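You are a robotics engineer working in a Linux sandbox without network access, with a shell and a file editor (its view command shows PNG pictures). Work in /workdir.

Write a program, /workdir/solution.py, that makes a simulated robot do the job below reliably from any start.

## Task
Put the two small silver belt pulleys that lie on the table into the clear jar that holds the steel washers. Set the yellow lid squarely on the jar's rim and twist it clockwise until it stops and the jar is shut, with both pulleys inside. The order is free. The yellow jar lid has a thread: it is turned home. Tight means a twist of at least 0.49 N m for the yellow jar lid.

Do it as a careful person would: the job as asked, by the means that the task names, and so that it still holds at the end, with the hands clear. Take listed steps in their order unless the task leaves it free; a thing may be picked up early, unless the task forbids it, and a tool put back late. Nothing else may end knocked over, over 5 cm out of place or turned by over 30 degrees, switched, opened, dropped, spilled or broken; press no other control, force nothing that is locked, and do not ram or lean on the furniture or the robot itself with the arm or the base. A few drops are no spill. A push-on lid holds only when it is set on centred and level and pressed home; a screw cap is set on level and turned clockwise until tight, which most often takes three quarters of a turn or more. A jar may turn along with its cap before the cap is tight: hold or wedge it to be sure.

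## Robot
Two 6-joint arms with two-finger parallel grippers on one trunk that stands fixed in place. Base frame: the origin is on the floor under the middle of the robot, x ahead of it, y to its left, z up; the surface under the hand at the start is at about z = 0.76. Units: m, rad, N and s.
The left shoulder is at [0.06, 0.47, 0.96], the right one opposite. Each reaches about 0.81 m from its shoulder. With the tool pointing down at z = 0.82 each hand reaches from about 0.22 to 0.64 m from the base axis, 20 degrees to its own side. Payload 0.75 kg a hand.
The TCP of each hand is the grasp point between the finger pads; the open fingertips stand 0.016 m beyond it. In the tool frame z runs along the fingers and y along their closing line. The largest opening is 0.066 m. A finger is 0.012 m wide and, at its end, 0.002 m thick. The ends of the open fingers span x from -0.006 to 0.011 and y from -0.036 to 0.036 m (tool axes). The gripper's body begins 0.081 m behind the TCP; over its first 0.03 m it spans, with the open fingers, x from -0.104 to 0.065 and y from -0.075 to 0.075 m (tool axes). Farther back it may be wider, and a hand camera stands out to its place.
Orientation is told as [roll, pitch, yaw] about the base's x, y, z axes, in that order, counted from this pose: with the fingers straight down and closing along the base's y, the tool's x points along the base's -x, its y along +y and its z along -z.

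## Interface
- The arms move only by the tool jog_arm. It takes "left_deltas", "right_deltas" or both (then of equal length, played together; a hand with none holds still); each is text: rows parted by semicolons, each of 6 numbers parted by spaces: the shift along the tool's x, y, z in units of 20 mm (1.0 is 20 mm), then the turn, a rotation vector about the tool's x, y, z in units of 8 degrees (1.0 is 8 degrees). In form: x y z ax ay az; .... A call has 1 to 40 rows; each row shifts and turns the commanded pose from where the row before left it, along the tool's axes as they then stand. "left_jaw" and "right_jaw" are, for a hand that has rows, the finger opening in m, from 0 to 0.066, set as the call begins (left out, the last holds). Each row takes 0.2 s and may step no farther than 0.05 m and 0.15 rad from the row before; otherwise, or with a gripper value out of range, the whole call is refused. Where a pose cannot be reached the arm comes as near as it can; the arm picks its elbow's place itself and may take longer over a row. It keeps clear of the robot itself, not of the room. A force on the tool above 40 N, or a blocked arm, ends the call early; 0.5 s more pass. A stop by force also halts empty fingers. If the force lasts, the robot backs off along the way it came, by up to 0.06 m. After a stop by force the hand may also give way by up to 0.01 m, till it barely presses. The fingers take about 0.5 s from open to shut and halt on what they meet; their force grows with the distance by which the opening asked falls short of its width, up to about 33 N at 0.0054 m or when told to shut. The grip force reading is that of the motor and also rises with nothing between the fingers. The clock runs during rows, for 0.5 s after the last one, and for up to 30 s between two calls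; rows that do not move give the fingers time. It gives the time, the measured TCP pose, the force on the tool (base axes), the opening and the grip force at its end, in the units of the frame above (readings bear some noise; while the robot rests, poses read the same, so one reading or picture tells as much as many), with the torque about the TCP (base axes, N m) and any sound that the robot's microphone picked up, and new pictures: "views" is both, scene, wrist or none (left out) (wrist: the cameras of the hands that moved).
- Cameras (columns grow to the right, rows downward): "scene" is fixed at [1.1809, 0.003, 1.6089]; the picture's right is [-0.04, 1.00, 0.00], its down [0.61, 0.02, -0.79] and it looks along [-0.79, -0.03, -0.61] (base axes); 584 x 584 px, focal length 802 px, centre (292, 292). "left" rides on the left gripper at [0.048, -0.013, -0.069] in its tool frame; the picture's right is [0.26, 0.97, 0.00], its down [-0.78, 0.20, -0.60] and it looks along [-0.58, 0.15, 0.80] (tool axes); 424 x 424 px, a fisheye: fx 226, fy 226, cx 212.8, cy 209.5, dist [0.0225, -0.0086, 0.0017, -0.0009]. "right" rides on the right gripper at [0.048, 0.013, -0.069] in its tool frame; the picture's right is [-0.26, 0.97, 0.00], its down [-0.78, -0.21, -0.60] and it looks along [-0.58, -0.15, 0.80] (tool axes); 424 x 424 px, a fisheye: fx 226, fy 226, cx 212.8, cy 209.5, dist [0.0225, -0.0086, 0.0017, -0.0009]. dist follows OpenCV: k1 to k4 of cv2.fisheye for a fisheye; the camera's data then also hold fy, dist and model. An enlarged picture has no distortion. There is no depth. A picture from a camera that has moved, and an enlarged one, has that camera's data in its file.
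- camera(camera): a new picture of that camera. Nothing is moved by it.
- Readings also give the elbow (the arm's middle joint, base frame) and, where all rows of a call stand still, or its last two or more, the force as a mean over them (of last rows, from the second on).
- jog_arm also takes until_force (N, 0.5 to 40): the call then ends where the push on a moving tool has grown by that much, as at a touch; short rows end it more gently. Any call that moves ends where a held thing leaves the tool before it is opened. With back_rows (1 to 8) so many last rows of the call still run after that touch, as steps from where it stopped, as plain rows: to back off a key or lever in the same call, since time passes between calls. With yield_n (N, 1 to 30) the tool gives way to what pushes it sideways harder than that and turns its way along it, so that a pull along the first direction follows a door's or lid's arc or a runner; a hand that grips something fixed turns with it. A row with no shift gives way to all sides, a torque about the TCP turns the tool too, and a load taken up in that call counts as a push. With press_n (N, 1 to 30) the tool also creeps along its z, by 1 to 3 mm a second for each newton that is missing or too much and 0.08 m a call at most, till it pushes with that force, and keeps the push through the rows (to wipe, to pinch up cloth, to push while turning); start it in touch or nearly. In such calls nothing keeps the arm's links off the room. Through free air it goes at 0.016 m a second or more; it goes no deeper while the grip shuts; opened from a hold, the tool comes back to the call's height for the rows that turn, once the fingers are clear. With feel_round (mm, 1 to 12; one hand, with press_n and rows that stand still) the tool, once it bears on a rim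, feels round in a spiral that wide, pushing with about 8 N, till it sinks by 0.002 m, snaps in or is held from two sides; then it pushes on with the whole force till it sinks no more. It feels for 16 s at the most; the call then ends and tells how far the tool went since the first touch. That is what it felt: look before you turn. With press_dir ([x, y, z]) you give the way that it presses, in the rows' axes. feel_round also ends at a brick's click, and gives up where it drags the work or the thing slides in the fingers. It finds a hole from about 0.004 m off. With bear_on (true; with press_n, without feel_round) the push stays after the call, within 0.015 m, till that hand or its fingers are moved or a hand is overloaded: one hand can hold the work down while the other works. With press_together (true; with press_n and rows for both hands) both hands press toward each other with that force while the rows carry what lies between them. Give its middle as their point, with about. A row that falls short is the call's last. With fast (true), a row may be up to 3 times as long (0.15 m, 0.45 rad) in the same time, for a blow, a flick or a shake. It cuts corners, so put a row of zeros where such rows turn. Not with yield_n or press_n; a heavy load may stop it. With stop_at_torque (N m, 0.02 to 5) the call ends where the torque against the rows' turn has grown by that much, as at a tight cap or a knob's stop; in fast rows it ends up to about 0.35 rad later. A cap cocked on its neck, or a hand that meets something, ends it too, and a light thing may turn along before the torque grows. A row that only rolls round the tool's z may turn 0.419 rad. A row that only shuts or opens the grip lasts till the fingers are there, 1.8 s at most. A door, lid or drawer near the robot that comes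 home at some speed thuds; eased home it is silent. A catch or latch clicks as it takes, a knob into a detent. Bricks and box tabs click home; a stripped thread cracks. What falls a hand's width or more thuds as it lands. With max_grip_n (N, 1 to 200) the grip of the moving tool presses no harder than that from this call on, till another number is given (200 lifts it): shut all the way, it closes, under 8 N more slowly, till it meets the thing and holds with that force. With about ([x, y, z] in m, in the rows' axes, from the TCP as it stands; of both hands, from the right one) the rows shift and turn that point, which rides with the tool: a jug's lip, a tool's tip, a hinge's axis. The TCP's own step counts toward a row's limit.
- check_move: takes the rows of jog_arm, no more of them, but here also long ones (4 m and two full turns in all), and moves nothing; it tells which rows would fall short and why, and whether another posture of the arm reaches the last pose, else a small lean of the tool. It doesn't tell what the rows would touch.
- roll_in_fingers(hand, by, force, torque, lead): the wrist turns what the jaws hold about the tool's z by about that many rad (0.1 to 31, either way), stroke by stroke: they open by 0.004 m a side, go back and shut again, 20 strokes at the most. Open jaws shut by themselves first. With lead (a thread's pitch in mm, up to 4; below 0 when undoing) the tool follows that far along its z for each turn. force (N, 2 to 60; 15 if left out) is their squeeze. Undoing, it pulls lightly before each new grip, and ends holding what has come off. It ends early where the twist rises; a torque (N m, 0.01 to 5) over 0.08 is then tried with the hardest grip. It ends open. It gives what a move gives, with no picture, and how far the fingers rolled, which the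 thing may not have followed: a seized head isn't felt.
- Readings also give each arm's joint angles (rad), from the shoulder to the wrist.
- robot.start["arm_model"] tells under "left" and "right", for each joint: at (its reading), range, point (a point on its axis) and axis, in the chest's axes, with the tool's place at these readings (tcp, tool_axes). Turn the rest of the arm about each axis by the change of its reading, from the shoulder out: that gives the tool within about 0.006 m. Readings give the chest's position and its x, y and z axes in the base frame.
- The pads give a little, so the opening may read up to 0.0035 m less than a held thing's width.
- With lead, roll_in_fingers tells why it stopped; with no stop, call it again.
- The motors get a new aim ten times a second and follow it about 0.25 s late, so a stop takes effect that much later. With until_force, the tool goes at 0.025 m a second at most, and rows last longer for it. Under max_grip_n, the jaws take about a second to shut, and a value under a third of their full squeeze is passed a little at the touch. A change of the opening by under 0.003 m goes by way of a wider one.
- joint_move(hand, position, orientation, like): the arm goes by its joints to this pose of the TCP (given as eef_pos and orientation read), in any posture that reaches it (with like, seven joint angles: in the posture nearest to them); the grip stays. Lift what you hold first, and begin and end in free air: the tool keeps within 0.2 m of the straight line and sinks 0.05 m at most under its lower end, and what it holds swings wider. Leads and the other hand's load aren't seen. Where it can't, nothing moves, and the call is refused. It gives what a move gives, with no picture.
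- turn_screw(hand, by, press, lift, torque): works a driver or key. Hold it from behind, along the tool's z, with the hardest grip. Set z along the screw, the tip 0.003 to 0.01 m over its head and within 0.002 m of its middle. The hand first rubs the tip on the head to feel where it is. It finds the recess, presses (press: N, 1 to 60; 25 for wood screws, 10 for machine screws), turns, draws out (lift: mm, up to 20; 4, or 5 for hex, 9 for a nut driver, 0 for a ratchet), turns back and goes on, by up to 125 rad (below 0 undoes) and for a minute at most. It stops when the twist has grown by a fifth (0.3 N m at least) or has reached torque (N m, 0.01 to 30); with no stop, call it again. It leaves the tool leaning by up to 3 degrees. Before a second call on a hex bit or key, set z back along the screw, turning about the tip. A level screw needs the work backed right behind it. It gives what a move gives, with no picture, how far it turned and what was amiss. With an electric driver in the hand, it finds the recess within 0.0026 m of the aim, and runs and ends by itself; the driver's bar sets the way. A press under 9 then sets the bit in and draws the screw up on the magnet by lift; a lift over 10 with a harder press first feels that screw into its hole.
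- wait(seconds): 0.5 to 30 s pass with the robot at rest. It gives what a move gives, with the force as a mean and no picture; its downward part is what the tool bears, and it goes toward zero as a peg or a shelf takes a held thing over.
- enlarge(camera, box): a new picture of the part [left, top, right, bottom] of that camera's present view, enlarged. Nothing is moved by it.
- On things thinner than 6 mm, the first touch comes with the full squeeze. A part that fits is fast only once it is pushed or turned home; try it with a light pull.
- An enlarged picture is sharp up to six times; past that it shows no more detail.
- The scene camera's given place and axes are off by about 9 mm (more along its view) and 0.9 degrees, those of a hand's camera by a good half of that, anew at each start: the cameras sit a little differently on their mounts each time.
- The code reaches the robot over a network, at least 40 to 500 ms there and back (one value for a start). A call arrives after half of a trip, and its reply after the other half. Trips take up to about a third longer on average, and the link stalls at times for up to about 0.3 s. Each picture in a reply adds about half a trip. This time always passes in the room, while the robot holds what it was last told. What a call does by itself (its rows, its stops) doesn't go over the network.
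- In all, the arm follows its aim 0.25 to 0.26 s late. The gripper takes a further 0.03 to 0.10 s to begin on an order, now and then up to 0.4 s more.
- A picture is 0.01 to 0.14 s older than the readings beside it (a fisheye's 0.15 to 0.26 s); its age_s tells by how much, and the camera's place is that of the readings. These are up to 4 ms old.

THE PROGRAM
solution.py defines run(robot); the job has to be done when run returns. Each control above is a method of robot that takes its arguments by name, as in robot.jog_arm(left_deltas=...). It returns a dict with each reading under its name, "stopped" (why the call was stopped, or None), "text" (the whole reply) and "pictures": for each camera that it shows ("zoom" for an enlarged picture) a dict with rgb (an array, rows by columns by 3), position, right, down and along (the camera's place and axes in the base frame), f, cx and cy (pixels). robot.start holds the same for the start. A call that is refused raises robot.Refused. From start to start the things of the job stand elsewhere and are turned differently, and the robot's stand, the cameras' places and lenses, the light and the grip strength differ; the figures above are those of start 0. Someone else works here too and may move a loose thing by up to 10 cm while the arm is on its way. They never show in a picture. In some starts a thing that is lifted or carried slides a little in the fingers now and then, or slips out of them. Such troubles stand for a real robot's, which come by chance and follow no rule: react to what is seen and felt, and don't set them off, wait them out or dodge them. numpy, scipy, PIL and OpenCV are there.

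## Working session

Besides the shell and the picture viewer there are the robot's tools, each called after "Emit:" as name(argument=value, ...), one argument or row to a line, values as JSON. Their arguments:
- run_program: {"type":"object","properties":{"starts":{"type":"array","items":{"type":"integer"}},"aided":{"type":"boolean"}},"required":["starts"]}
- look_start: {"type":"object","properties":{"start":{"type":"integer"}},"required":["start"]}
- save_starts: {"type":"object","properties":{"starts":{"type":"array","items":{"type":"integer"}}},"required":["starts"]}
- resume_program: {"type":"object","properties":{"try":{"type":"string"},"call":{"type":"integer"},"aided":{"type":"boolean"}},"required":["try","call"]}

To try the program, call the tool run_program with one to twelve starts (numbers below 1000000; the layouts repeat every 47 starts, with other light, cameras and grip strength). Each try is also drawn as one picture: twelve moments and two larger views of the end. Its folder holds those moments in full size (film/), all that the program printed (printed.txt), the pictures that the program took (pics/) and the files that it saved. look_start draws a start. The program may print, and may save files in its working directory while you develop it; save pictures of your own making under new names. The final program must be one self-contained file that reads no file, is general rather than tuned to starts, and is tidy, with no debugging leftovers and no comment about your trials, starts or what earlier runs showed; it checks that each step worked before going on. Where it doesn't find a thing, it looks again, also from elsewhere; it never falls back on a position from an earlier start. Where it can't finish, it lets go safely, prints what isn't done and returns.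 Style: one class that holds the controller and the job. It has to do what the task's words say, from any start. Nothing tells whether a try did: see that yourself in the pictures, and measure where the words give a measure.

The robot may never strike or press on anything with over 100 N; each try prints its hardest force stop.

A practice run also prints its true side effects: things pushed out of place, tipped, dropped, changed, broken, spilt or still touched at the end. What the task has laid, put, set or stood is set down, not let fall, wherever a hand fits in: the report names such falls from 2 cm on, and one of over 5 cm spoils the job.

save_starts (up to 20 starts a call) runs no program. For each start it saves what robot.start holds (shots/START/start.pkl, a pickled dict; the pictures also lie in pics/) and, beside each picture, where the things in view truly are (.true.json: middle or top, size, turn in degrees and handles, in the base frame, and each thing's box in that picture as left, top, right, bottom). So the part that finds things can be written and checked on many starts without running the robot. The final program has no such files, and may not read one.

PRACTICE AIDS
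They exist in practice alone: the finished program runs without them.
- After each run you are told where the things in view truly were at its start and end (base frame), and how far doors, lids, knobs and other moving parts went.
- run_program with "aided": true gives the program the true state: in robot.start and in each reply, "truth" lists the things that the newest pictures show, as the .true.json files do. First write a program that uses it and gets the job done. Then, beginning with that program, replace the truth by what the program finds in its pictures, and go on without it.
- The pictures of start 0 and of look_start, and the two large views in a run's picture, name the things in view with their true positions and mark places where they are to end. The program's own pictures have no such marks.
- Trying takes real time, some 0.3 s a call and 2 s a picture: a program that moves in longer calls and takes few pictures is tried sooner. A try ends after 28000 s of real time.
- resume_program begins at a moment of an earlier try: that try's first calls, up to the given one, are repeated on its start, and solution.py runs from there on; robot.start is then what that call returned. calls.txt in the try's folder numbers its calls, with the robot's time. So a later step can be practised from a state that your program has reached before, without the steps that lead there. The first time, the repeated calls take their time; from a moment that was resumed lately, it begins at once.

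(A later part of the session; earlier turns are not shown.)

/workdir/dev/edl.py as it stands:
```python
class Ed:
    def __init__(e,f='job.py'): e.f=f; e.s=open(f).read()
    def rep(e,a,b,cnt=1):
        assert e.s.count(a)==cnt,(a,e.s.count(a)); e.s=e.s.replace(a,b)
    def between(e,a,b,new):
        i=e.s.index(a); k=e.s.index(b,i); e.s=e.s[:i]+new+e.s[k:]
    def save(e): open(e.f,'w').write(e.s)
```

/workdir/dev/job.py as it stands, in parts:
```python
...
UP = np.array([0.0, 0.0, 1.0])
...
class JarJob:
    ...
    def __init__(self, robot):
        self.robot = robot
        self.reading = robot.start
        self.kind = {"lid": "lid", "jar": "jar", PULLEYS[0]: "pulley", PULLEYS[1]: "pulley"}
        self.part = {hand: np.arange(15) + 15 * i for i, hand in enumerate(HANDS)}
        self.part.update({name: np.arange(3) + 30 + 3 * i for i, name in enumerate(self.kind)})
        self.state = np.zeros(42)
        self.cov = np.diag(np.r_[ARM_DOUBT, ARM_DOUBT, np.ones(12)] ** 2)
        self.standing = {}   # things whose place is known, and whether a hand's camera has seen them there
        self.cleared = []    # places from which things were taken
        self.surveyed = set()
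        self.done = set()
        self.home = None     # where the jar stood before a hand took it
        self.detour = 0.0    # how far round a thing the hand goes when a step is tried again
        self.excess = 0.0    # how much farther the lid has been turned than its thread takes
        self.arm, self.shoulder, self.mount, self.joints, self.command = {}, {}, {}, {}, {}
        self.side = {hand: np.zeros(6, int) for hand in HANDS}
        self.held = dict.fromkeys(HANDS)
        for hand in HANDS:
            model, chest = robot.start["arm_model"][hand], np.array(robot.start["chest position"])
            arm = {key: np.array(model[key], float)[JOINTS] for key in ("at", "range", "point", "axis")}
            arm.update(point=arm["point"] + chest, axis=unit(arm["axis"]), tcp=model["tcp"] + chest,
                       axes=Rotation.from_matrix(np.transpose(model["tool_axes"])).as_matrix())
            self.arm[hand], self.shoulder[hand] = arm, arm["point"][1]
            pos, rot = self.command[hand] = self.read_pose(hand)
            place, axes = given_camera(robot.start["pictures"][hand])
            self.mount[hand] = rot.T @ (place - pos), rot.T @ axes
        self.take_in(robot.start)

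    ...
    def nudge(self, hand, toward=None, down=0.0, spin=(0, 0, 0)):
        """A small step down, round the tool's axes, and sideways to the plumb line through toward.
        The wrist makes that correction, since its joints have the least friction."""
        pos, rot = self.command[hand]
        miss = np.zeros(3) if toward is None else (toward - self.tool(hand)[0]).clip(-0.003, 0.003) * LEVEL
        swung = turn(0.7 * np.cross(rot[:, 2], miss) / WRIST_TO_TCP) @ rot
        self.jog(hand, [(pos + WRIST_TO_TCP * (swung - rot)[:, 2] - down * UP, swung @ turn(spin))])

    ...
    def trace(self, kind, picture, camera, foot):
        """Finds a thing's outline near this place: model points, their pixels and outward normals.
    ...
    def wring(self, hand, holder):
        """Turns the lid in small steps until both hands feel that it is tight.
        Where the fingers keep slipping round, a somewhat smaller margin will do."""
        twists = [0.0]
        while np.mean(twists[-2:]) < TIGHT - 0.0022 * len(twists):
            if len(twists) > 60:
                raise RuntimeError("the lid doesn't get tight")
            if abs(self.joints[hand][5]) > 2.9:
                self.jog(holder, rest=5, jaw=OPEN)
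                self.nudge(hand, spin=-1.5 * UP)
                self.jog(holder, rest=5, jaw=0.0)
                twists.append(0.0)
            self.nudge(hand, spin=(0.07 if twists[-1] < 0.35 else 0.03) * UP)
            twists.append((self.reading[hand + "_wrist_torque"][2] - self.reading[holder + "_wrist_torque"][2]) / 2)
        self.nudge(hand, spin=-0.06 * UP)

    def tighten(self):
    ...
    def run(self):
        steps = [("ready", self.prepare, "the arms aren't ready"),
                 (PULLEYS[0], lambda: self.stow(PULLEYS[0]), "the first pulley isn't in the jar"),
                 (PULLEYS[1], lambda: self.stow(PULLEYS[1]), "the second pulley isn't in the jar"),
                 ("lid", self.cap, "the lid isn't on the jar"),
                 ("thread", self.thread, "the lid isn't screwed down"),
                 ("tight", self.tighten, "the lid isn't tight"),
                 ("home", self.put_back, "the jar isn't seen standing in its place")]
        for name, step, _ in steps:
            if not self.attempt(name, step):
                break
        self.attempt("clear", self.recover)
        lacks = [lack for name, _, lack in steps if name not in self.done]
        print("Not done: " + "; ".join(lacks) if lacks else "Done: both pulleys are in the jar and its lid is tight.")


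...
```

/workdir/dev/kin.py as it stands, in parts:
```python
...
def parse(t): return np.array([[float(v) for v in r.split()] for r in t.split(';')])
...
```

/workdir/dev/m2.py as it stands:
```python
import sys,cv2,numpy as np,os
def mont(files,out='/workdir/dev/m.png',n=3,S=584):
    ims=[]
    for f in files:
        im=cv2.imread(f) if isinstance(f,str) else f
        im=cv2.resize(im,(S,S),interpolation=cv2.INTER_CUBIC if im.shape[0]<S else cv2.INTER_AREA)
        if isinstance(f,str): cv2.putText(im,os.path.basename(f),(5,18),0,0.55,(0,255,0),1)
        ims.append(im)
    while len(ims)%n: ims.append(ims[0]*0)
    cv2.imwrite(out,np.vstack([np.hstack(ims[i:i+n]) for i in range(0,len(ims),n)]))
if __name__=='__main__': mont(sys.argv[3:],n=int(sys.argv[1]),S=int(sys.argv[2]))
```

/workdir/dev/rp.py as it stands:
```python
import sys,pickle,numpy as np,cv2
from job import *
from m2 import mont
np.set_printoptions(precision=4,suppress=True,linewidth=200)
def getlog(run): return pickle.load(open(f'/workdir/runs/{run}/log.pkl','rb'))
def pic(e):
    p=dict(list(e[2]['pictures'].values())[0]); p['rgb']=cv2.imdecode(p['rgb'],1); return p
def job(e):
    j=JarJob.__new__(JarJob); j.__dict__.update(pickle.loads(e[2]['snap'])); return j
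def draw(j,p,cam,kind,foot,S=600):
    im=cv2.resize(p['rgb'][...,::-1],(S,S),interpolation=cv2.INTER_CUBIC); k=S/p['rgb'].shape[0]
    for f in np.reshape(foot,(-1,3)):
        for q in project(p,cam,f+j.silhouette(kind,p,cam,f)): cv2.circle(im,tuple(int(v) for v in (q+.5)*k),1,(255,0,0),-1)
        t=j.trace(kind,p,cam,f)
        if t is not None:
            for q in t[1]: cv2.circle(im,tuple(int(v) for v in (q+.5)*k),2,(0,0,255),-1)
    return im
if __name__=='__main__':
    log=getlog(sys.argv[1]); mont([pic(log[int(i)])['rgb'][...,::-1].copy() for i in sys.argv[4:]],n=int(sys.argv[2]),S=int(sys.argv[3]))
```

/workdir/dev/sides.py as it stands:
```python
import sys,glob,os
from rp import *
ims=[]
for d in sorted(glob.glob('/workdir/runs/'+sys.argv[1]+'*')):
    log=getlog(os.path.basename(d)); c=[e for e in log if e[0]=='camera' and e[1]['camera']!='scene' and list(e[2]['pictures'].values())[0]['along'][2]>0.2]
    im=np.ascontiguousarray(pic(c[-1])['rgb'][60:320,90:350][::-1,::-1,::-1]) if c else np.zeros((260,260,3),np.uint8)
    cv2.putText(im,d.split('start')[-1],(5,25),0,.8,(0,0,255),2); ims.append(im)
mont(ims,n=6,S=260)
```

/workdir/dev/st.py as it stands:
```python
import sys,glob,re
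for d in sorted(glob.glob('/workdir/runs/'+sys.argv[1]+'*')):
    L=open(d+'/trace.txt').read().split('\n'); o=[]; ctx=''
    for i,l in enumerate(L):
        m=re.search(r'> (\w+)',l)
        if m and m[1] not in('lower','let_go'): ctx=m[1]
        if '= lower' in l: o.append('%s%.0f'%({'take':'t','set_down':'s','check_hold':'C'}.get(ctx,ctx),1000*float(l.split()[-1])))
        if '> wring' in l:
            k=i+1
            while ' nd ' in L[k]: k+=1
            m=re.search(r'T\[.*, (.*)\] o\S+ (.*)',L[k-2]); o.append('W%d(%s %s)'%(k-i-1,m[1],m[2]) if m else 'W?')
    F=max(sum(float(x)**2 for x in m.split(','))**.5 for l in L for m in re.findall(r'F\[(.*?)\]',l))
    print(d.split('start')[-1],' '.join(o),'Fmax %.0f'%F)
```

Emit:
run_program(
  starts=[204315,523327,323921,294417,796625,155206,315542,121372,151090,280748,690808,573991],
)

```text
start 204315: the program ran to its end; ended at 247 s after 229 calls; force stops 0; side effects: none; picture: runs/031_start204315/film.png
truly, at the start (base frame, m): belt pulley middle [0.501, 0.19, 0.768], turned 95.0 degrees; washer jar middle [0.34, 0.004, 0.808], turned -134.0 degrees; belt pulley middle [0.433, 0.04, 0.768], turned -84.0 degrees; yellow jar lid middle [0.46, -0.17, 0.775], turned -90.0 degrees; steel washer middle [0.339, 0.003, 0.774], turned -74.0 degrees; steel washer middle [0.34, 0.004, 0.771], turned -94.0 degrees; eraser middle [0.6, -0.32, 0.766], turned -110.0 degrees
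truly, at the end (base frame, m): belt pulley middle [0.341, 0.001, 0.783], turned 51.0 degrees; washer jar middle [0.338, 0.004, 0.808], turned -134.0 degrees; belt pulley middle [0.326, 0.015, 0.784], turned -39.0 degrees; marker pen middle [0.61, -0.45, 0.769], turned -78.0 degrees; eraser middle [0.6, -0.32, 0.766], turned -110.0 degrees; sponge middle [0.62, -0.62, 0.776]
truly, parts that move: self test button slides from 0 (shut) to 2 (open) mm: -0 at the start, -0 to -0 on the way, -0 at the end; control box power switch turns from -9 (shut) to 9 (open) degrees: 9 at the start, 9 to 9 on the way, 9 at the end; cardboard box lid turns from 0 (shut) to 150 (open) degrees: -0 at the start, -0 to -0 on the way, -0 at the end
Done: both pulleys are in the jar and its lid is tight.

start 523327: the program ran to its end; ended at 299 s after 235 calls; force stops 0; side effects: none; picture: runs/031_start523327/film.png
truly, at the start (base frame, m): belt pulley middle [0.408, 0.147, 0.768], turned 156.0 degrees; washer jar middle [0.376, -0.082, 0.808], turned 39.0 degrees; belt pulley middle [0.322, 0.141, 0.768], turned 144.0 degrees; yellow jar lid middle [0.41, -0.17, 0.775], turned -90.0 degrees; steel washer middle [0.377, -0.081, 0.774], turned 99.0 degrees; steel washer middle [0.376, -0.082, 0.771], turned 79.0 degrees; steel washer middle [0.377, -0.081, 0.768], turned 59.0 degrees; steel washer middle [0.376, -0.082, 0.765], turned 39.0 degrees; yellow sticky flag middle [0.585, 0.148, 0.777], turned 85.0 degrees; eraser middle [0.55, -0.32, 0.766], turned -110.0 degrees; yellow sticky flag middle [0.649, 0.131, 0.779], turned 178.0 degrees; yellow sticky flag middle [0.624, -0.118, 0.76], turned 138.0 degrees; black board middle [0.684, 0.124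, 0.768], turned -92.0 degrees; white block middle [0.685, 0.356, 0.883]
truly, at the end (base frame, m): belt pulley middle [0.376, -0.083, 0.783], turned 155.0 degrees; washer jar middle [0.374, -0.081, 0.808], turned 37.0 degrees; belt pulley middle [0.371, -0.065, 0.784], turned 91.0 degrees; marker pen middle [0.56, -0.45, 0.769], turned -78.0 degrees; eraser middle [0.55, -0.32, 0.766], turned -110.0 degrees; sponge middle [0.57, -0.62, 0.776]; yellow jar lid middle [0.374, -0.081, 0.845], turned 9.0 degrees
truly, parts that move: cardboard box lid turns from 0 (shut) to 150 (open) degrees: -0 at the start, -0 to -0 on the way, -0 at the end
Trouble: the first pulley has moved
Done: both pulleys are in the jar and its lid is tight.

start 323921: the program ran to its end; ended at 281 s after 229 calls; force stops 0; side effects: none; picture: runs/031_start323921/film.png
truly, at the start (base frame, m): belt pulley middle [0.496, 0.168, 0.768], turned -168.0 degrees; washer jar middle [0.371, 0.058, 0.808], turned 81.0 degrees; belt pulley middle [0.506, 0.069, 0.768], turned 89.0 degrees; yellow jar lid middle [0.46, -0.12, 0.775], turned -90.0 degrees; steel washer middle [0.371, 0.059, 0.774], turned 141.0 degrees; steel washer middle [0.371, 0.058, 0.771], turned 121.0 degrees; steel washer middle [0.371, 0.059, 0.768], turned 101.0 degrees; steel washer middle [0.371, 0.058, 0.765], turned 81.0 degrees; yellow sticky flag middle [0.635, 0.198, 0.777], turned 85.0 degrees; eraser middle [0.6, -0.27, 0.766], turned -110.0 degrees; yellow sticky flag middle [0.699, 0.181, 0.779], turned 178.0 degrees; white block middle [0.735, 0.406, 0.883]; cardboard box lid middle [0.761, 0.405, 0.874], turned to -0.0 degrees (shut 0.0, open 150.0); yellow sticky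 flag middle [0.674, -0.068, 0.76], turned 138.0 degrees
truly, at the end (base frame, m): belt pulley middle [0.357, 0.065, 0.784], turned -2.0 degrees; washer jar middle [0.371, 0.057, 0.808], turned 80.0 degrees; marker pen middle [0.61, -0.4, 0.769], turned -78.0 degrees; sponge middle [0.62, -0.57, 0.776]
truly, parts that move: cardboard box lid turns from 0 (shut) to 150 (open) degrees: -0 at the start, -0 to -0 on the way, -0 at the end
Done: both pulleys are in the jar and its lid is tight.

start 294417: the program ran to its end; ended at 275 s after 234 calls; force stops 0; side effects: none; picture: runs/031_start294417/film.png
truly, at the start (base frame, m): belt pulley middle [0.379, 0.04, 0.768], turned -39.0 degrees; washer jar middle [0.357, -0.087, 0.808], turned -6.0 degrees; belt pulley middle [0.434, 0.06, 0.768], turned -81.0 degrees; yellow jar lid middle [0.41, -0.17, 0.775], turned -90.0 degrees; steel washer middle [0.358, -0.087, 0.774], turned 54.0 degrees; steel washer middle [0.357, -0.087, 0.771], turned 34.0 degrees; steel washer middle [0.358, -0.087, 0.768], turned 14.0 degrees; steel washer middle [0.357, -0.087, 0.765], turned -6.0 degrees; eraser middle [0.55, -0.32, 0.766], turned -110.0 degrees; yellow sticky flag middle [0.624, -0.118, 0.76], turned 138.0 degrees; marker pen middle [0.56, -0.45, 0.769], turned -78.0 degrees; small screwdriver middle [0.663, -0.194, 0.767], turned -53.0 degrees; sticky note pad middle [0.71, -0.239, 0.769], turned -70.0 degrees
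truly, at the end (base frame, m): belt pulley middle [0.362, -0.081, 0.783], turned -2.0 degrees; washer jar middle [0.358, -0.085, 0.808], turned -6.0 degrees; belt pulley middle [0.351, -0.098, 0.784], turned -30.0 degrees; marker pen middle [0.56, -0.45, 0.769], turned -78.0 degrees; eraser middle [0.55, -0.32, 0.766], turned -110.0 degrees; sponge middle [0.57, -0.62, 0.776]; white block middle [0.685, 0.356, 0.883]; yellow jar lid middle [0.358, -0.085, 0.845], turned 9.0 degrees
truly, parts that move: cardboard box lid turns from 0 (shut) to 150 (open) degrees: -0 at the start, -0 to -0 on the way, -0 at the end
Done: both pulleys are in the jar and its lid is tight.

start 796625: the program ran to its end; ended at 322 s after 222 calls; force stops 0; side effects: none; picture: runs/031_start796625/film.png
truly, at the start (base frame, m): belt pulley middle [0.622, -0.504, 0.768], turned 74.0 degrees; washer jar middle [0.42, -0.532, 0.808], turned 162.0 degrees; belt pulley middle [0.641, -0.366, 0.768], turned 20.0 degrees; steel washer middle [0.419, -0.531, 0.774], turned -138.0 degrees
truly, at the end (base frame, m): belt pulley middle [0.412, -0.541, 0.784], turned 112.0 degrees; washer jar middle [0.422, -0.532, 0.808], turned 162.0 degrees; belt pulley middle [0.427, -0.53, 0.784], turned -48.0 degrees; yellow jar lid middle [0.422, -0.532, 0.845], turned -35.0 degrees; steel washer middle [0.422, -0.532, 0.774], turned -138.0 degrees; steel washer middle [0.423, -0.532, 0.771], turned -158.0 degrees; steel washer middle [0.422, -0.532, 0.768], turned -178.0 degrees; steel washer middle [0.423, -0.532, 0.765], turned 162.0 degrees
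truly, parts that move: cardboard box lid turns from 0 (shut) to 150 (open) degrees: -0 at the start, -0 to -0 on the way, -0 at the end
Trouble: the first pulley has moved
Done: both pulleys are in the jar and its lid is tight.

start 155206: the program ran to its end; ended at 467 s after 369 calls; force stops 0; side effects: none; picture: runs/031_start155206/film.png
truly, at the start (base frame, m): belt pulley middle [0.541, 0.188, 0.768], turned 104.0 degrees; washer jar middle [0.475, -0.084, 0.808], turned 110.0 degrees; belt pulley middle [0.358, 0.172, 0.768], turned -15.0 degrees; yellow jar lid middle [0.46, -0.17, 0.775], turned -90.0 degrees; steel washer middle [0.475, -0.083, 0.774], turned 170.0 degrees; steel washer middle [0.475, -0.084, 0.771], turned 150.0 degrees; steel washer middle [0.475, -0.083, 0.768], turned 130.0 degrees; steel washer middle [0.475, -0.084, 0.765], turned 110.0 degrees; eraser middle [0.6, -0.32, 0.766], turned -110.0 degrees; yellow sticky flag middle [0.674, -0.118, 0.76], turned 138.0 degrees
truly, at the end (base frame, m): belt pulley middle [0.464, -0.075, 0.784], turned 133.0 degrees; washer jar middle [0.474, -0.082, 0.808], turned 112.0 degrees; belt pulley middle [0.48, -0.081, 0.784], turned 14.0 degrees; marker pen middle [0.61, -0.45, 0.769], turned -78.0 degrees; eraser middle [0.6, -0.32, 0.766], turned -110.0 degrees; sponge middle [0.62, -0.62, 0.776]
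truly, parts that move: cardboard box lid turns from 0 (shut) to 150 (open) degrees: -0 at the start, -0 to -0 on the way, -0 at the end
Done: both pulleys are in the jar and its lid is tight.

start 315542: the program ran to its end; ended at 352 s after 254 calls; force stops 0; side effects: none; picture: runs/031_start315542/film.png
truly, at the start (base frame, m): belt pulley middle [0.457, -0.008, 0.768], turned 166.0 degrees; washer jar middle [0.425, 0.137, 0.808], turned -156.0 degrees; belt pulley middle [0.265, 0.008, 0.768], turned -97.0 degrees; yellow jar lid middle [0.41, -0.12, 0.775], turned -90.0 degrees; steel washer middle [0.424, 0.137, 0.774], turned -96.0 degrees; steel washer middle [0.425, 0.137, 0.771], turned -116.0 degrees; steel washer middle [0.424, 0.137, 0.768], turned -136.0 degrees; steel washer middle [0.425, 0.137, 0.765], turned -156.0 degrees; yellow sticky flag middle [0.585, 0.198, 0.777], turned 85.0 degrees; yellow sticky flag middle [0.649, 0.181, 0.779], turned 178.0 degrees; eraser middle [0.55, -0.27, 0.766], turned -110.0 degrees; yellow sticky flag middle [0.624, -0.068, 0.76], turned 138.0 degrees; white block middle [0.685, 0.406, 0.883]; black board middle [0.684, 0.174, 0.768], turned -92.0 degrees; cardboard box lid middle [0.711, 0.405, 0.874], turned to -0.0 degrees (shut 0.0, open 150.0); small screwdriver middle [0.663, -0.144, 0.767], turned -53.0 degrees
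truly, at the end (base frame, m): washer jar middle [0.43, 0.129, 0.808], turned -153.0 degrees; belt pulley middle [0.441, 0.14, 0.784], turned -43.0 degrees; marker pen middle [0.56, -0.4, 0.769], turned -78.0 degrees; sponge middle [0.57, -0.57, 0.776]; yellow jar lid middle [0.43, 0.129, 0.845], turned 13.0 degrees; white block middle [0.685, 0.406, 0.883]; flux remover bottle middle [0.58, -0.73, 0.872], turned 110.0 degrees; cardboard box lid middle [0.711, 0.405, 0.874], turned to -0.0 degrees (shut 0.0, open 150.0)
truly, parts that move: cardboard box lid turns from 0 (shut) to 150 (open) degrees: -0 at the start, -0 to -0 on the way, -0 at the end; control box power switch turns from -9 (shut) to 9 (open) degrees: 9 at the start, 9 to 9 on the way, 9 at the end
Done: both pulleys are in the jar and its lid is tight.

start 121372: the program ran to its end; ended at 443 s after 302 calls; force stops 0; side effects: none; picture: runs/031_start121372/film.png
truly, at the start (base frame, m): belt pulley middle [0.318, 0.14, 0.768], turned -115.0 degrees; washer jar middle [0.459, 0.009, 0.808], turned 99.0 degrees; belt pulley middle [0.396, 0.078, 0.768], turned -100.0 degrees; yellow jar lid middle [0.41, -0.17, 0.775], turned -90.0 degrees; steel washer middle [0.459, 0.01, 0.774], turned 159.0 degrees; steel washer middle [0.459, 0.009, 0.771], turned 139.0 degrees; steel washer middle [0.459, 0.01, 0.768], turned 119.0 degrees; steel washer middle [0.459, 0.009, 0.765], turned 99.0 degrees; yellow sticky flag middle [0.585, 0.148, 0.777], turned 85.0 degrees; yellow sticky flag middle [0.649, 0.131, 0.779], turned 178.0 degrees; white block middle [0.685, 0.356, 0.883]; yellow sticky flag middle [0.624, -0.118, 0.76], turned 138.0 degrees; eraser middle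 [0.55, -0.32, 0.766], turned -110.0 degrees; cardboard box lid middle [0.711, 0.354, 0.874], turned to -0.0 degrees (shut 0.0, open 150.0); black board middle [0.684, 0.123, 0.768], turned -92.0 degrees; small screwdriver middle [0.663, -0.194, 0.767], turned -53.0 degrees
truly, at the end (base frame, m): belt pulley middle [0.459, 0.029, 0.784], turned -139.0 degrees; washer jar middle [0.469, 0.017, 0.808], turned 105.0 degrees; belt pulley middle [0.471, 0.015, 0.783], turned -126.0 degrees; marker pen middle [0.56, -0.45, 0.769], turned -78.0 degrees; eraser middle [0.55, -0.32, 0.766], turned -110.0 degrees; sponge middle [0.57, -0.62, 0.776]
truly, parts that move: cardboard box lid turns from 0 (shut) to 150 (open) degrees: -0 at the start, -0 to -0 on the way, -0 at the end; control box power switch turns from -9 (shut) to 9 (open) degrees: 9 at the start, 9 to 9 on the way, 9 at the end
Trouble: lost sight of the second pulley
Done: both pulleys are in the jar and its lid is tight.

start 151090: the program ran to its end; ended at 329 s after 287 calls; force stops 0; side effects: none; picture: runs/031_start151090/film.png
truly, at the start (base frame, m): belt pulley middle [0.578, 0.682, 0.768], turned 48.0 degrees; washer jar middle [0.542, 0.633, 0.808], turned -120.0 degrees; belt pulley middle [0.32, 0.596, 0.768], turned 67.0 degrees
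truly, at the end (base frame, m): washer jar middle [0.543, 0.635, 0.808], turned -121.0 degrees; belt pulley middle [0.54, 0.65, 0.784], turned 4.0 degrees; yellow jar lid middle [0.543, 0.635, 0.845], turned 45.0 degrees; steel washer middle [0.544, 0.63, 0.774], turned -64.0 degrees; steel washer middle [0.543, 0.635, 0.771], turned -80.0 degrees; steel washer middle [0.543, 0.634, 0.768], turned -100.0 degrees
truly, parts that move: cardboard box lid turns from 0 (shut) to 150 (open) degrees: -0 at the start, -0 to -0 on the way, -0 at the end; control box power switch turns from -9 (shut) to 9 (open) degrees: 9 at the start, 9 to 9 on the way, 9 at the end; clear button slides from 0 (shut) to 2 (open) mm: -0 at the start, -0 to -0 on the way, -0 at the end
Done: both pulleys are in the jar and its lid is tight.

start 280748: the program ran to its end; ended at 304 s after 282 calls; force stops 0; side effects: none; picture: runs/031_start280748/film.png
truly, at the start (base frame, m): belt pulley middle [0.469, 0.141, 0.768], turned 150.0 degrees; washer jar middle [0.442, -0.02, 0.808], turned 45.0 degrees; belt pulley middle [0.296, -0.068, 0.768], turned -114.0 degrees; steel washer middle [0.443, -0.019, 0.774], turned 105.0 degrees; steel washer middle [0.442, -0.02, 0.771], turned 85.0 degrees; steel washer middle [0.443, -0.019, 0.768], turned 65.0 degrees; steel washer middle [0.442, -0.02, 0.765], turned 45.0 degrees; yellow jar lid middle [0.41, -0.17, 0.775], turned -90.0 degrees; yellow sticky flag middle [0.585, 0.148, 0.777], turned 85.0 degrees; yellow sticky flag middle [0.649, 0.131, 0.779], turned 178.0 degrees; eraser middle [0.55, -0.32, 0.766], turned -110.0 degrees; black board middle [0.684, 0.124, 0.768], turned -92.0 degrees
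truly, at the end (base frame, m): belt pulley middle [0.443, -0.032, 0.784], turned -158.0 degrees; washer jar middle [0.442, -0.02, 0.808], turned 47.0 degrees; belt pulley middle [0.446, -0.013, 0.784], turned -141.0 degrees; marker pen middle [0.56, -0.45, 0.769], turned -78.0 degrees; eraser middle [0.55, -0.32, 0.766], turned -110.0 degrees; sponge middle [0.57, -0.62, 0.776]
truly, parts that move: cardboard box lid turns from 0 (shut) to 150 (open) degrees: -0 at the start, -0 to -0 on the way, -0 at the end; self test button slides from 0 (shut) to 2 (open) mm: -0 at the start, -0 to -0 on the way, -0 at the end; home button slides from 0 (shut) to 2 (open) mm: -0 at the start, -0 to -0 on the way, -0 at the end; control box power switch turns from -9 (shut) to 9 (open) degrees: 9 at the start, 9 to 9 on the way, 9 at the end
Done: both pulleys are in the jar and its lid is tight.

start 690808: the program ran to its end; ended at 269 s after 267 calls; force stops 0; side effects: none; picture: runs/031_start690808/film.png
truly, at the start (base frame, m): belt pulley middle [0.341, 0.1, 0.768], turned -154.0 degrees; washer jar middle [0.466, 0.022, 0.808], turned 50.0 degrees; belt pulley middle [0.399, 0.12, 0.768], turned 87.0 degrees; steel washer middle [0.467, 0.023, 0.774], turned 110.0 degrees; steel washer middle [0.466, 0.022, 0.771], turned 90.0 degrees; steel washer middle [0.467, 0.023, 0.768], turned 70.0 degrees; steel washer middle [0.466, 0.022, 0.765], turned 50.0 degrees; yellow jar lid middle [0.41, -0.07, 0.775], turned -90.0 degrees; yellow sticky flag middle [0.585, 0.248, 0.777], turned 85.0 degrees; yellow sticky flag middle [0.649, 0.231, 0.779], turned 178.0 degrees; yellow sticky flag middle [0.624, -0.018, 0.76], turned 138.0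 degrees; eraser middle [0.55, -0.22, 0.766], turned -110.0 degrees
truly, at the end (base frame, m): belt pulley middle [0.453, 0.017, 0.793], turned -137.0 degrees; washer jar middle [0.465, 0.021, 0.808], turned 48.0 degrees; belt pulley middle [0.465, 0.02, 0.783], turned 67.0 degrees; sponge middle [0.57, -0.52, 0.776]; flux remover bottle middle [0.58, -0.68, 0.872], turned 110.0 degrees; marker pen middle [0.56, -0.35, 0.769], turned -78.0 degrees; yellow sticky flag middle [0.585, 0.248, 0.777], turned 85.0 degrees
truly, parts that move: cardboard box lid turns from 0 (shut) to 150 (open) degrees: -0 at the start, -0 to -0 on the way, -0 at the end; control box power switch turns from -9 (shut) to 9 (open) degrees: 9 at the start, 9 to 9 on the way, 9 at the end
Done: both pulleys are in the jar and its lid is tight.

start 573991: the program ran to its end; ended at 482 s after 410 calls; force stops 0; side effects: none; picture: runs/031_start573991/film.png
truly, at the start (base frame, m): belt pulley middle [0.472, 0.195, 0.768], turned 28.0 degrees; washer jar middle [0.52, -0.037, 0.808], turned 113.0 degrees; belt pulley middle [0.468, 0.113, 0.768], turned 65.0 degrees; steel washer middle [0.52, -0.036, 0.774], turned 173.0 degrees; yellow jar lid middle [0.51, -0.17, 0.775], turned -90.0 degrees; steel washer middle [0.52, -0.036, 0.768], turned 133.0 degrees; yellow sticky flag middle [0.685, 0.148, 0.777], turned 85.0 degrees
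truly, at the end (base frame, m): belt pulley middle [0.526, -0.037, 0.783], turned 50.0 degrees; washer jar middle [0.523, -0.034, 0.808], turned 116.0 degrees; belt pulley middle [0.524, -0.018, 0.784], turned 178.0 degrees
truly, parts that move: cardboard box lid turns from 0 (shut) to 150 (open) degrees: -0 at the start, -0 to -0 on the way, -0 at the end; control box power switch turns from -9 (shut) to 9 (open) degrees: 9 at the start, 9 to 9 on the way, 9 at the end; clear button slides from 0 (shut) to 2 (open) mm: -0 at the start, -0 to -0 on the way, -0 at the end; home button slides from 0 (shut) to 2 (open) mm: -0 at the start, -0 to -0 on the way, -0 at the end
Trouble: the second pulley has moved
Done: both pulleys are in the jar and its lid is tight.
```

```bash
cd /workdir/dev; cp job.py job_031.py; python3 st.py 031; grep -h "##" ../runs/031_*/trace.txt | cut -c1-150; python3 sides.py 031
```

```text
121372 t-1 t1 t0 t-1 t-1 s20 t-2 C-0 C12 t0 W14(0.86 -0.73) s17 t-0 s18 Fmax 29
151090 t0 s19 t-0 t0 t0 t-0 t0 C-1 C11 t1 W22(0.79 -0.68) s16 t-0 s19 Fmax 27
155206 t-0 s19 t1 t-1 t-0 s19 t-0 t0 t0 s20 t-1 C-0 C13 t-1 W15(0.91 -0.79) s17 t-1 s18 Fmax 30
204315 t-0 t-2 t-2 t-1 t-1 C-0 C13 t-1 W13(0.9 -0.7) s17 Fmax 29
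280748 t-0 t-1 t0 t-1 t0 s19 t-1 C1 C11 t-0 W10(0.92 -0.78) s17 t-0 s18 Fmax 31
294417 t-0 t-1 t0 t-1 t0 C0 C12 t-0 W20(0.8 -0.67) s17 Fmax 25
315542 t1 t-1 t-1 t0 t0 s20 t0 C1 C12 t0 W10(0.86 -0.73) s18 Fmax 26
323921 t-2 t-1 t0 t-1 t-1 C-0 C12 t1 W16(0.92 -0.75) s17 Fmax 26
523327 t0 t-0 t-1 t0 t0 C0 C12 t-0 W14(0.89 -0.68) s17 Fmax 27
573991 t-0 s21 t0 t-2 t-0 s20 t0 s20 t-1 t0 t0 s18 t-1 C-0 C12 t-0 W10(0.89 -0.72) s17 t-1 s19 Fmax 26
690808 t0 t-0 t1 t-1 t-3 s20 t-0 C1 C13 t-1 W10(0.88 -0.73) s17 t0 s19 Fmax 28
796625 t-1 t0 t0 t-0 t-1 C-0 C12 t1 W9(0.88 -0.74) s18 Fmax 28
```

View /workdir/dev/m.png

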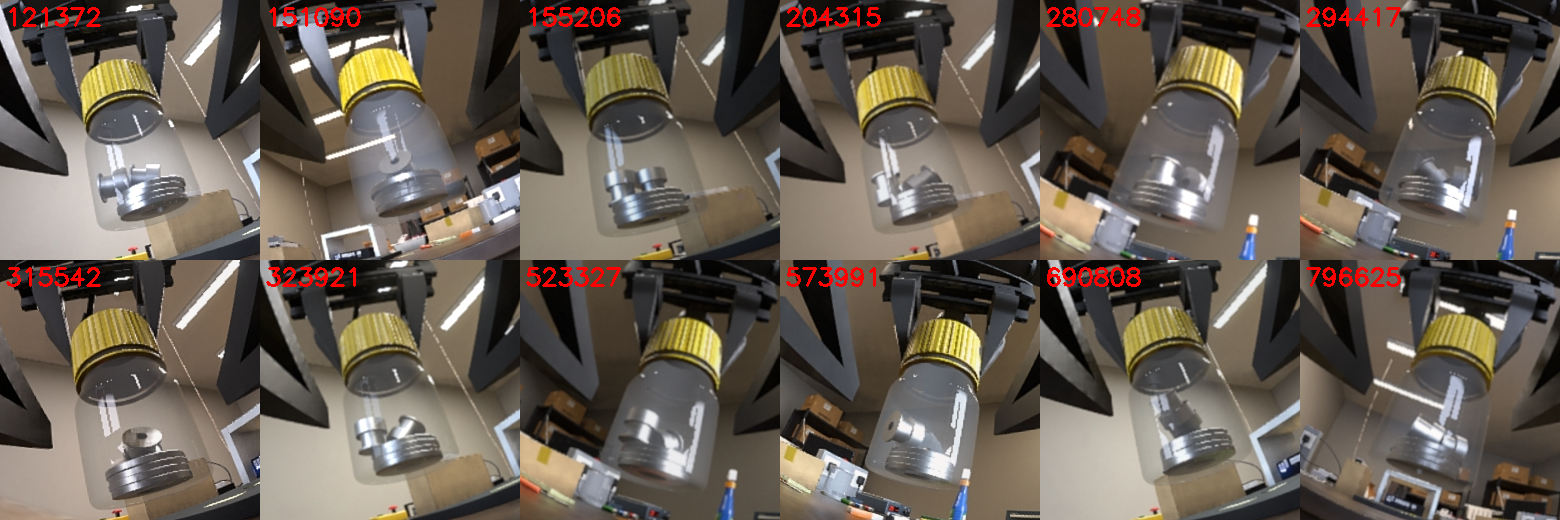

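```bash
cd /workdir/dev; cat sides.py; cat > two.py <<'E'
import sys,re
from rp import *
ims=[]
for run in sys.argv[1:]:
    log=getlog(run); import glob
    t=open(glob.glob('../runs/*%s/trace.txt'%run)[-1]).read(); t=t[t.index('> cap'):]
    a=[int(l.split()[0]) for l in t[:t.index('> thread')].split('\n') if 'see' in l and 'jar zoom' in l]
    b=[int(l.split()[0]) for l in t[t.index('> hold_jar'):t.index('> wring')].split('\n') if 'see' in l and 'jar zoom' in l]
    for k in (a[0],a[-1]): ims.append(pic(log[k])['rgb'])
    for k in (b[0],b[-1]): ims.append(np.ascontiguousarray(pic(log[k-1])['rgb'][20:260,90:330]))
mont(ims,n=4,S=380)
E
python3 two.py 031_start151090 031_start315542
```

```text
import sys,glob,os
from rp import *
ims=[]
for d in sorted(glob.glob('/workdir/runs/'+sys.argv[1]+'*')):
    log=getlog(os.path.basename(d)); c=[e for e in log if e[0]=='camera' and e[1]['camera']!='scene' and list(e[2]['pictures'].values())[0]['along'][2]>0.2]
    im=np.ascontiguousarray(pic(c[-1])['rgb'][60:320,90:350][::-1,::-1,::-1]) if c else np.zeros((260,260,3),np.uint8)
    cv2.putText(im,d.split('start')[-1],(5,25),0,.8,(0,0,255),2); ims.append(im)
mont(ims,n=6,S=260)
```

View /workdir/dev/m.png

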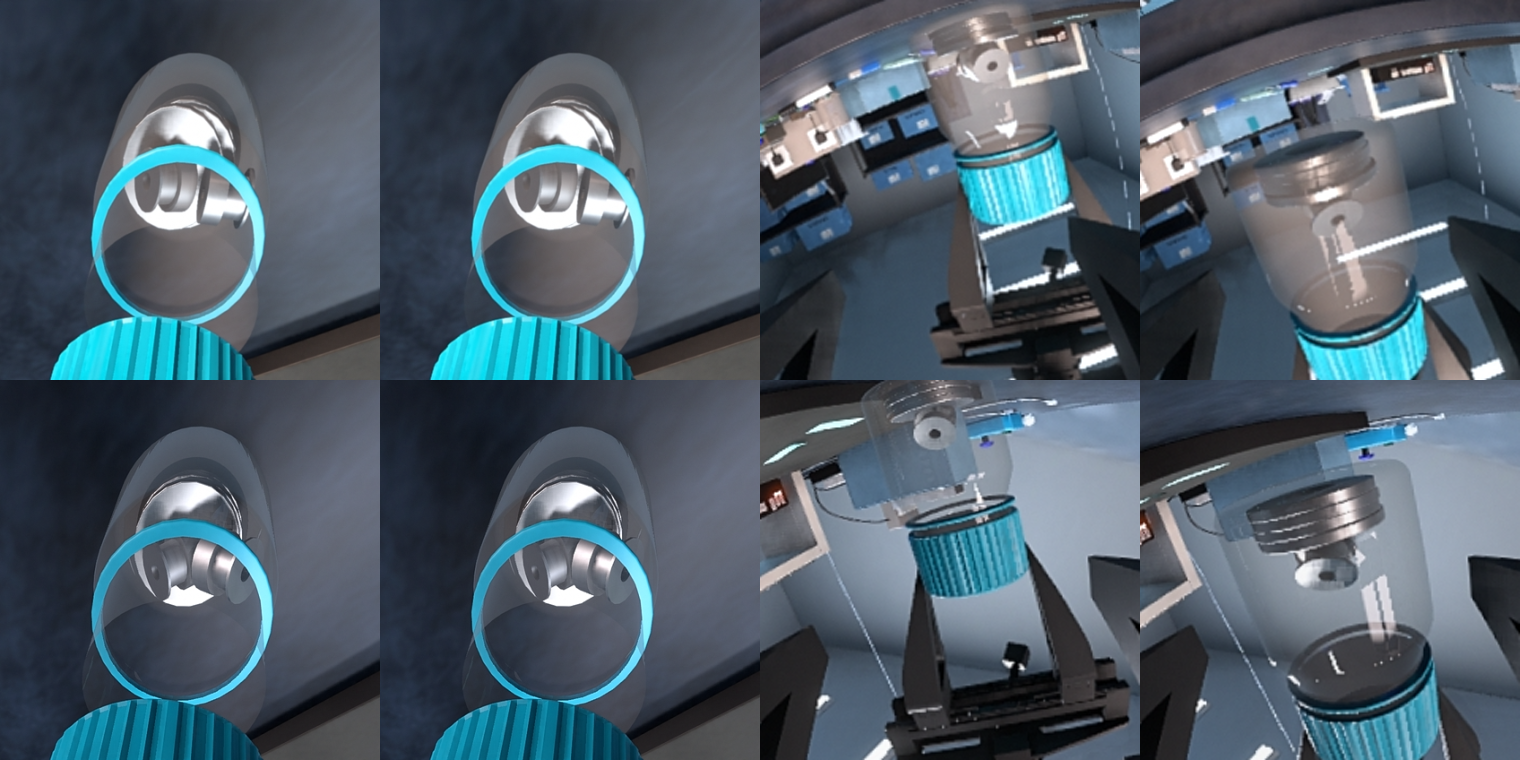

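```bash
cd /workdir/dev; python3 - <<'E'
from edl import *
e=Ed()
e.rep('''        self.excess = 0.0    # how much farther the lid has been turned than its thread takes
''','''        self.excess = 0.0    # how much farther the lid has been turned than its thread takes
        self.twist = 0.0     # the twist, as read, with which the lid was tightened
''')
e.rep('''        self.nudge(hand, spin=-0.06 * UP)
''','''        self.twist = np.mean(twists[-2:])
        self.nudge(hand, spin=-0.06 * UP)
''')
e.rep('''        print("Not done: " + "; ".join(lacks) if lacks else "Done: both pulleys are in the jar and its lid is tight.")
''','''        if lacks:
            print("Not done: " + "; ".join(lacks))
        else:
            print("Done: both pulleys are in the jar and its lid is tight (%.2f N m as read)." % self.twist)
''')
e.save()
E
cp job.py ../solution.py; cp job.py job_032.py; python3 -m pyflakes ../solution.py 2>&1 | head; wc -l ../solution.py; awk 'length>120{print FILENAME":"NR": "length}' ../solution.py; grep -n -i "open(\|pickle\|truth\|imwrite\|\.save\|trial\|debug\|print(" ../solution.py; python3 - <<'E'
import ast,re
s=open('/workdir/solution.py').read(); t=ast.parse(s)
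names=[n.name for n in ast.walk(t) if isinstance(n,ast.FunctionDef)]+[x.id for n in t.body if isinstance(n,ast.Assign) for x in n.targets]
print('unused:',[n for n in names if len(re.findall(r'\b'+n+r'\b',s))<2])
E
```

```text
python3.13: No module named pyflakes
1037 ../solution.py
1014:                print("Trouble:", trouble)
1031:            print("Not done: " + "; ".join(lacks))
1033:            print("Done: both pulleys are in the jar and its lid is tight (%.2f N m as read)." % self.twist)
unused: ['__init__']
```

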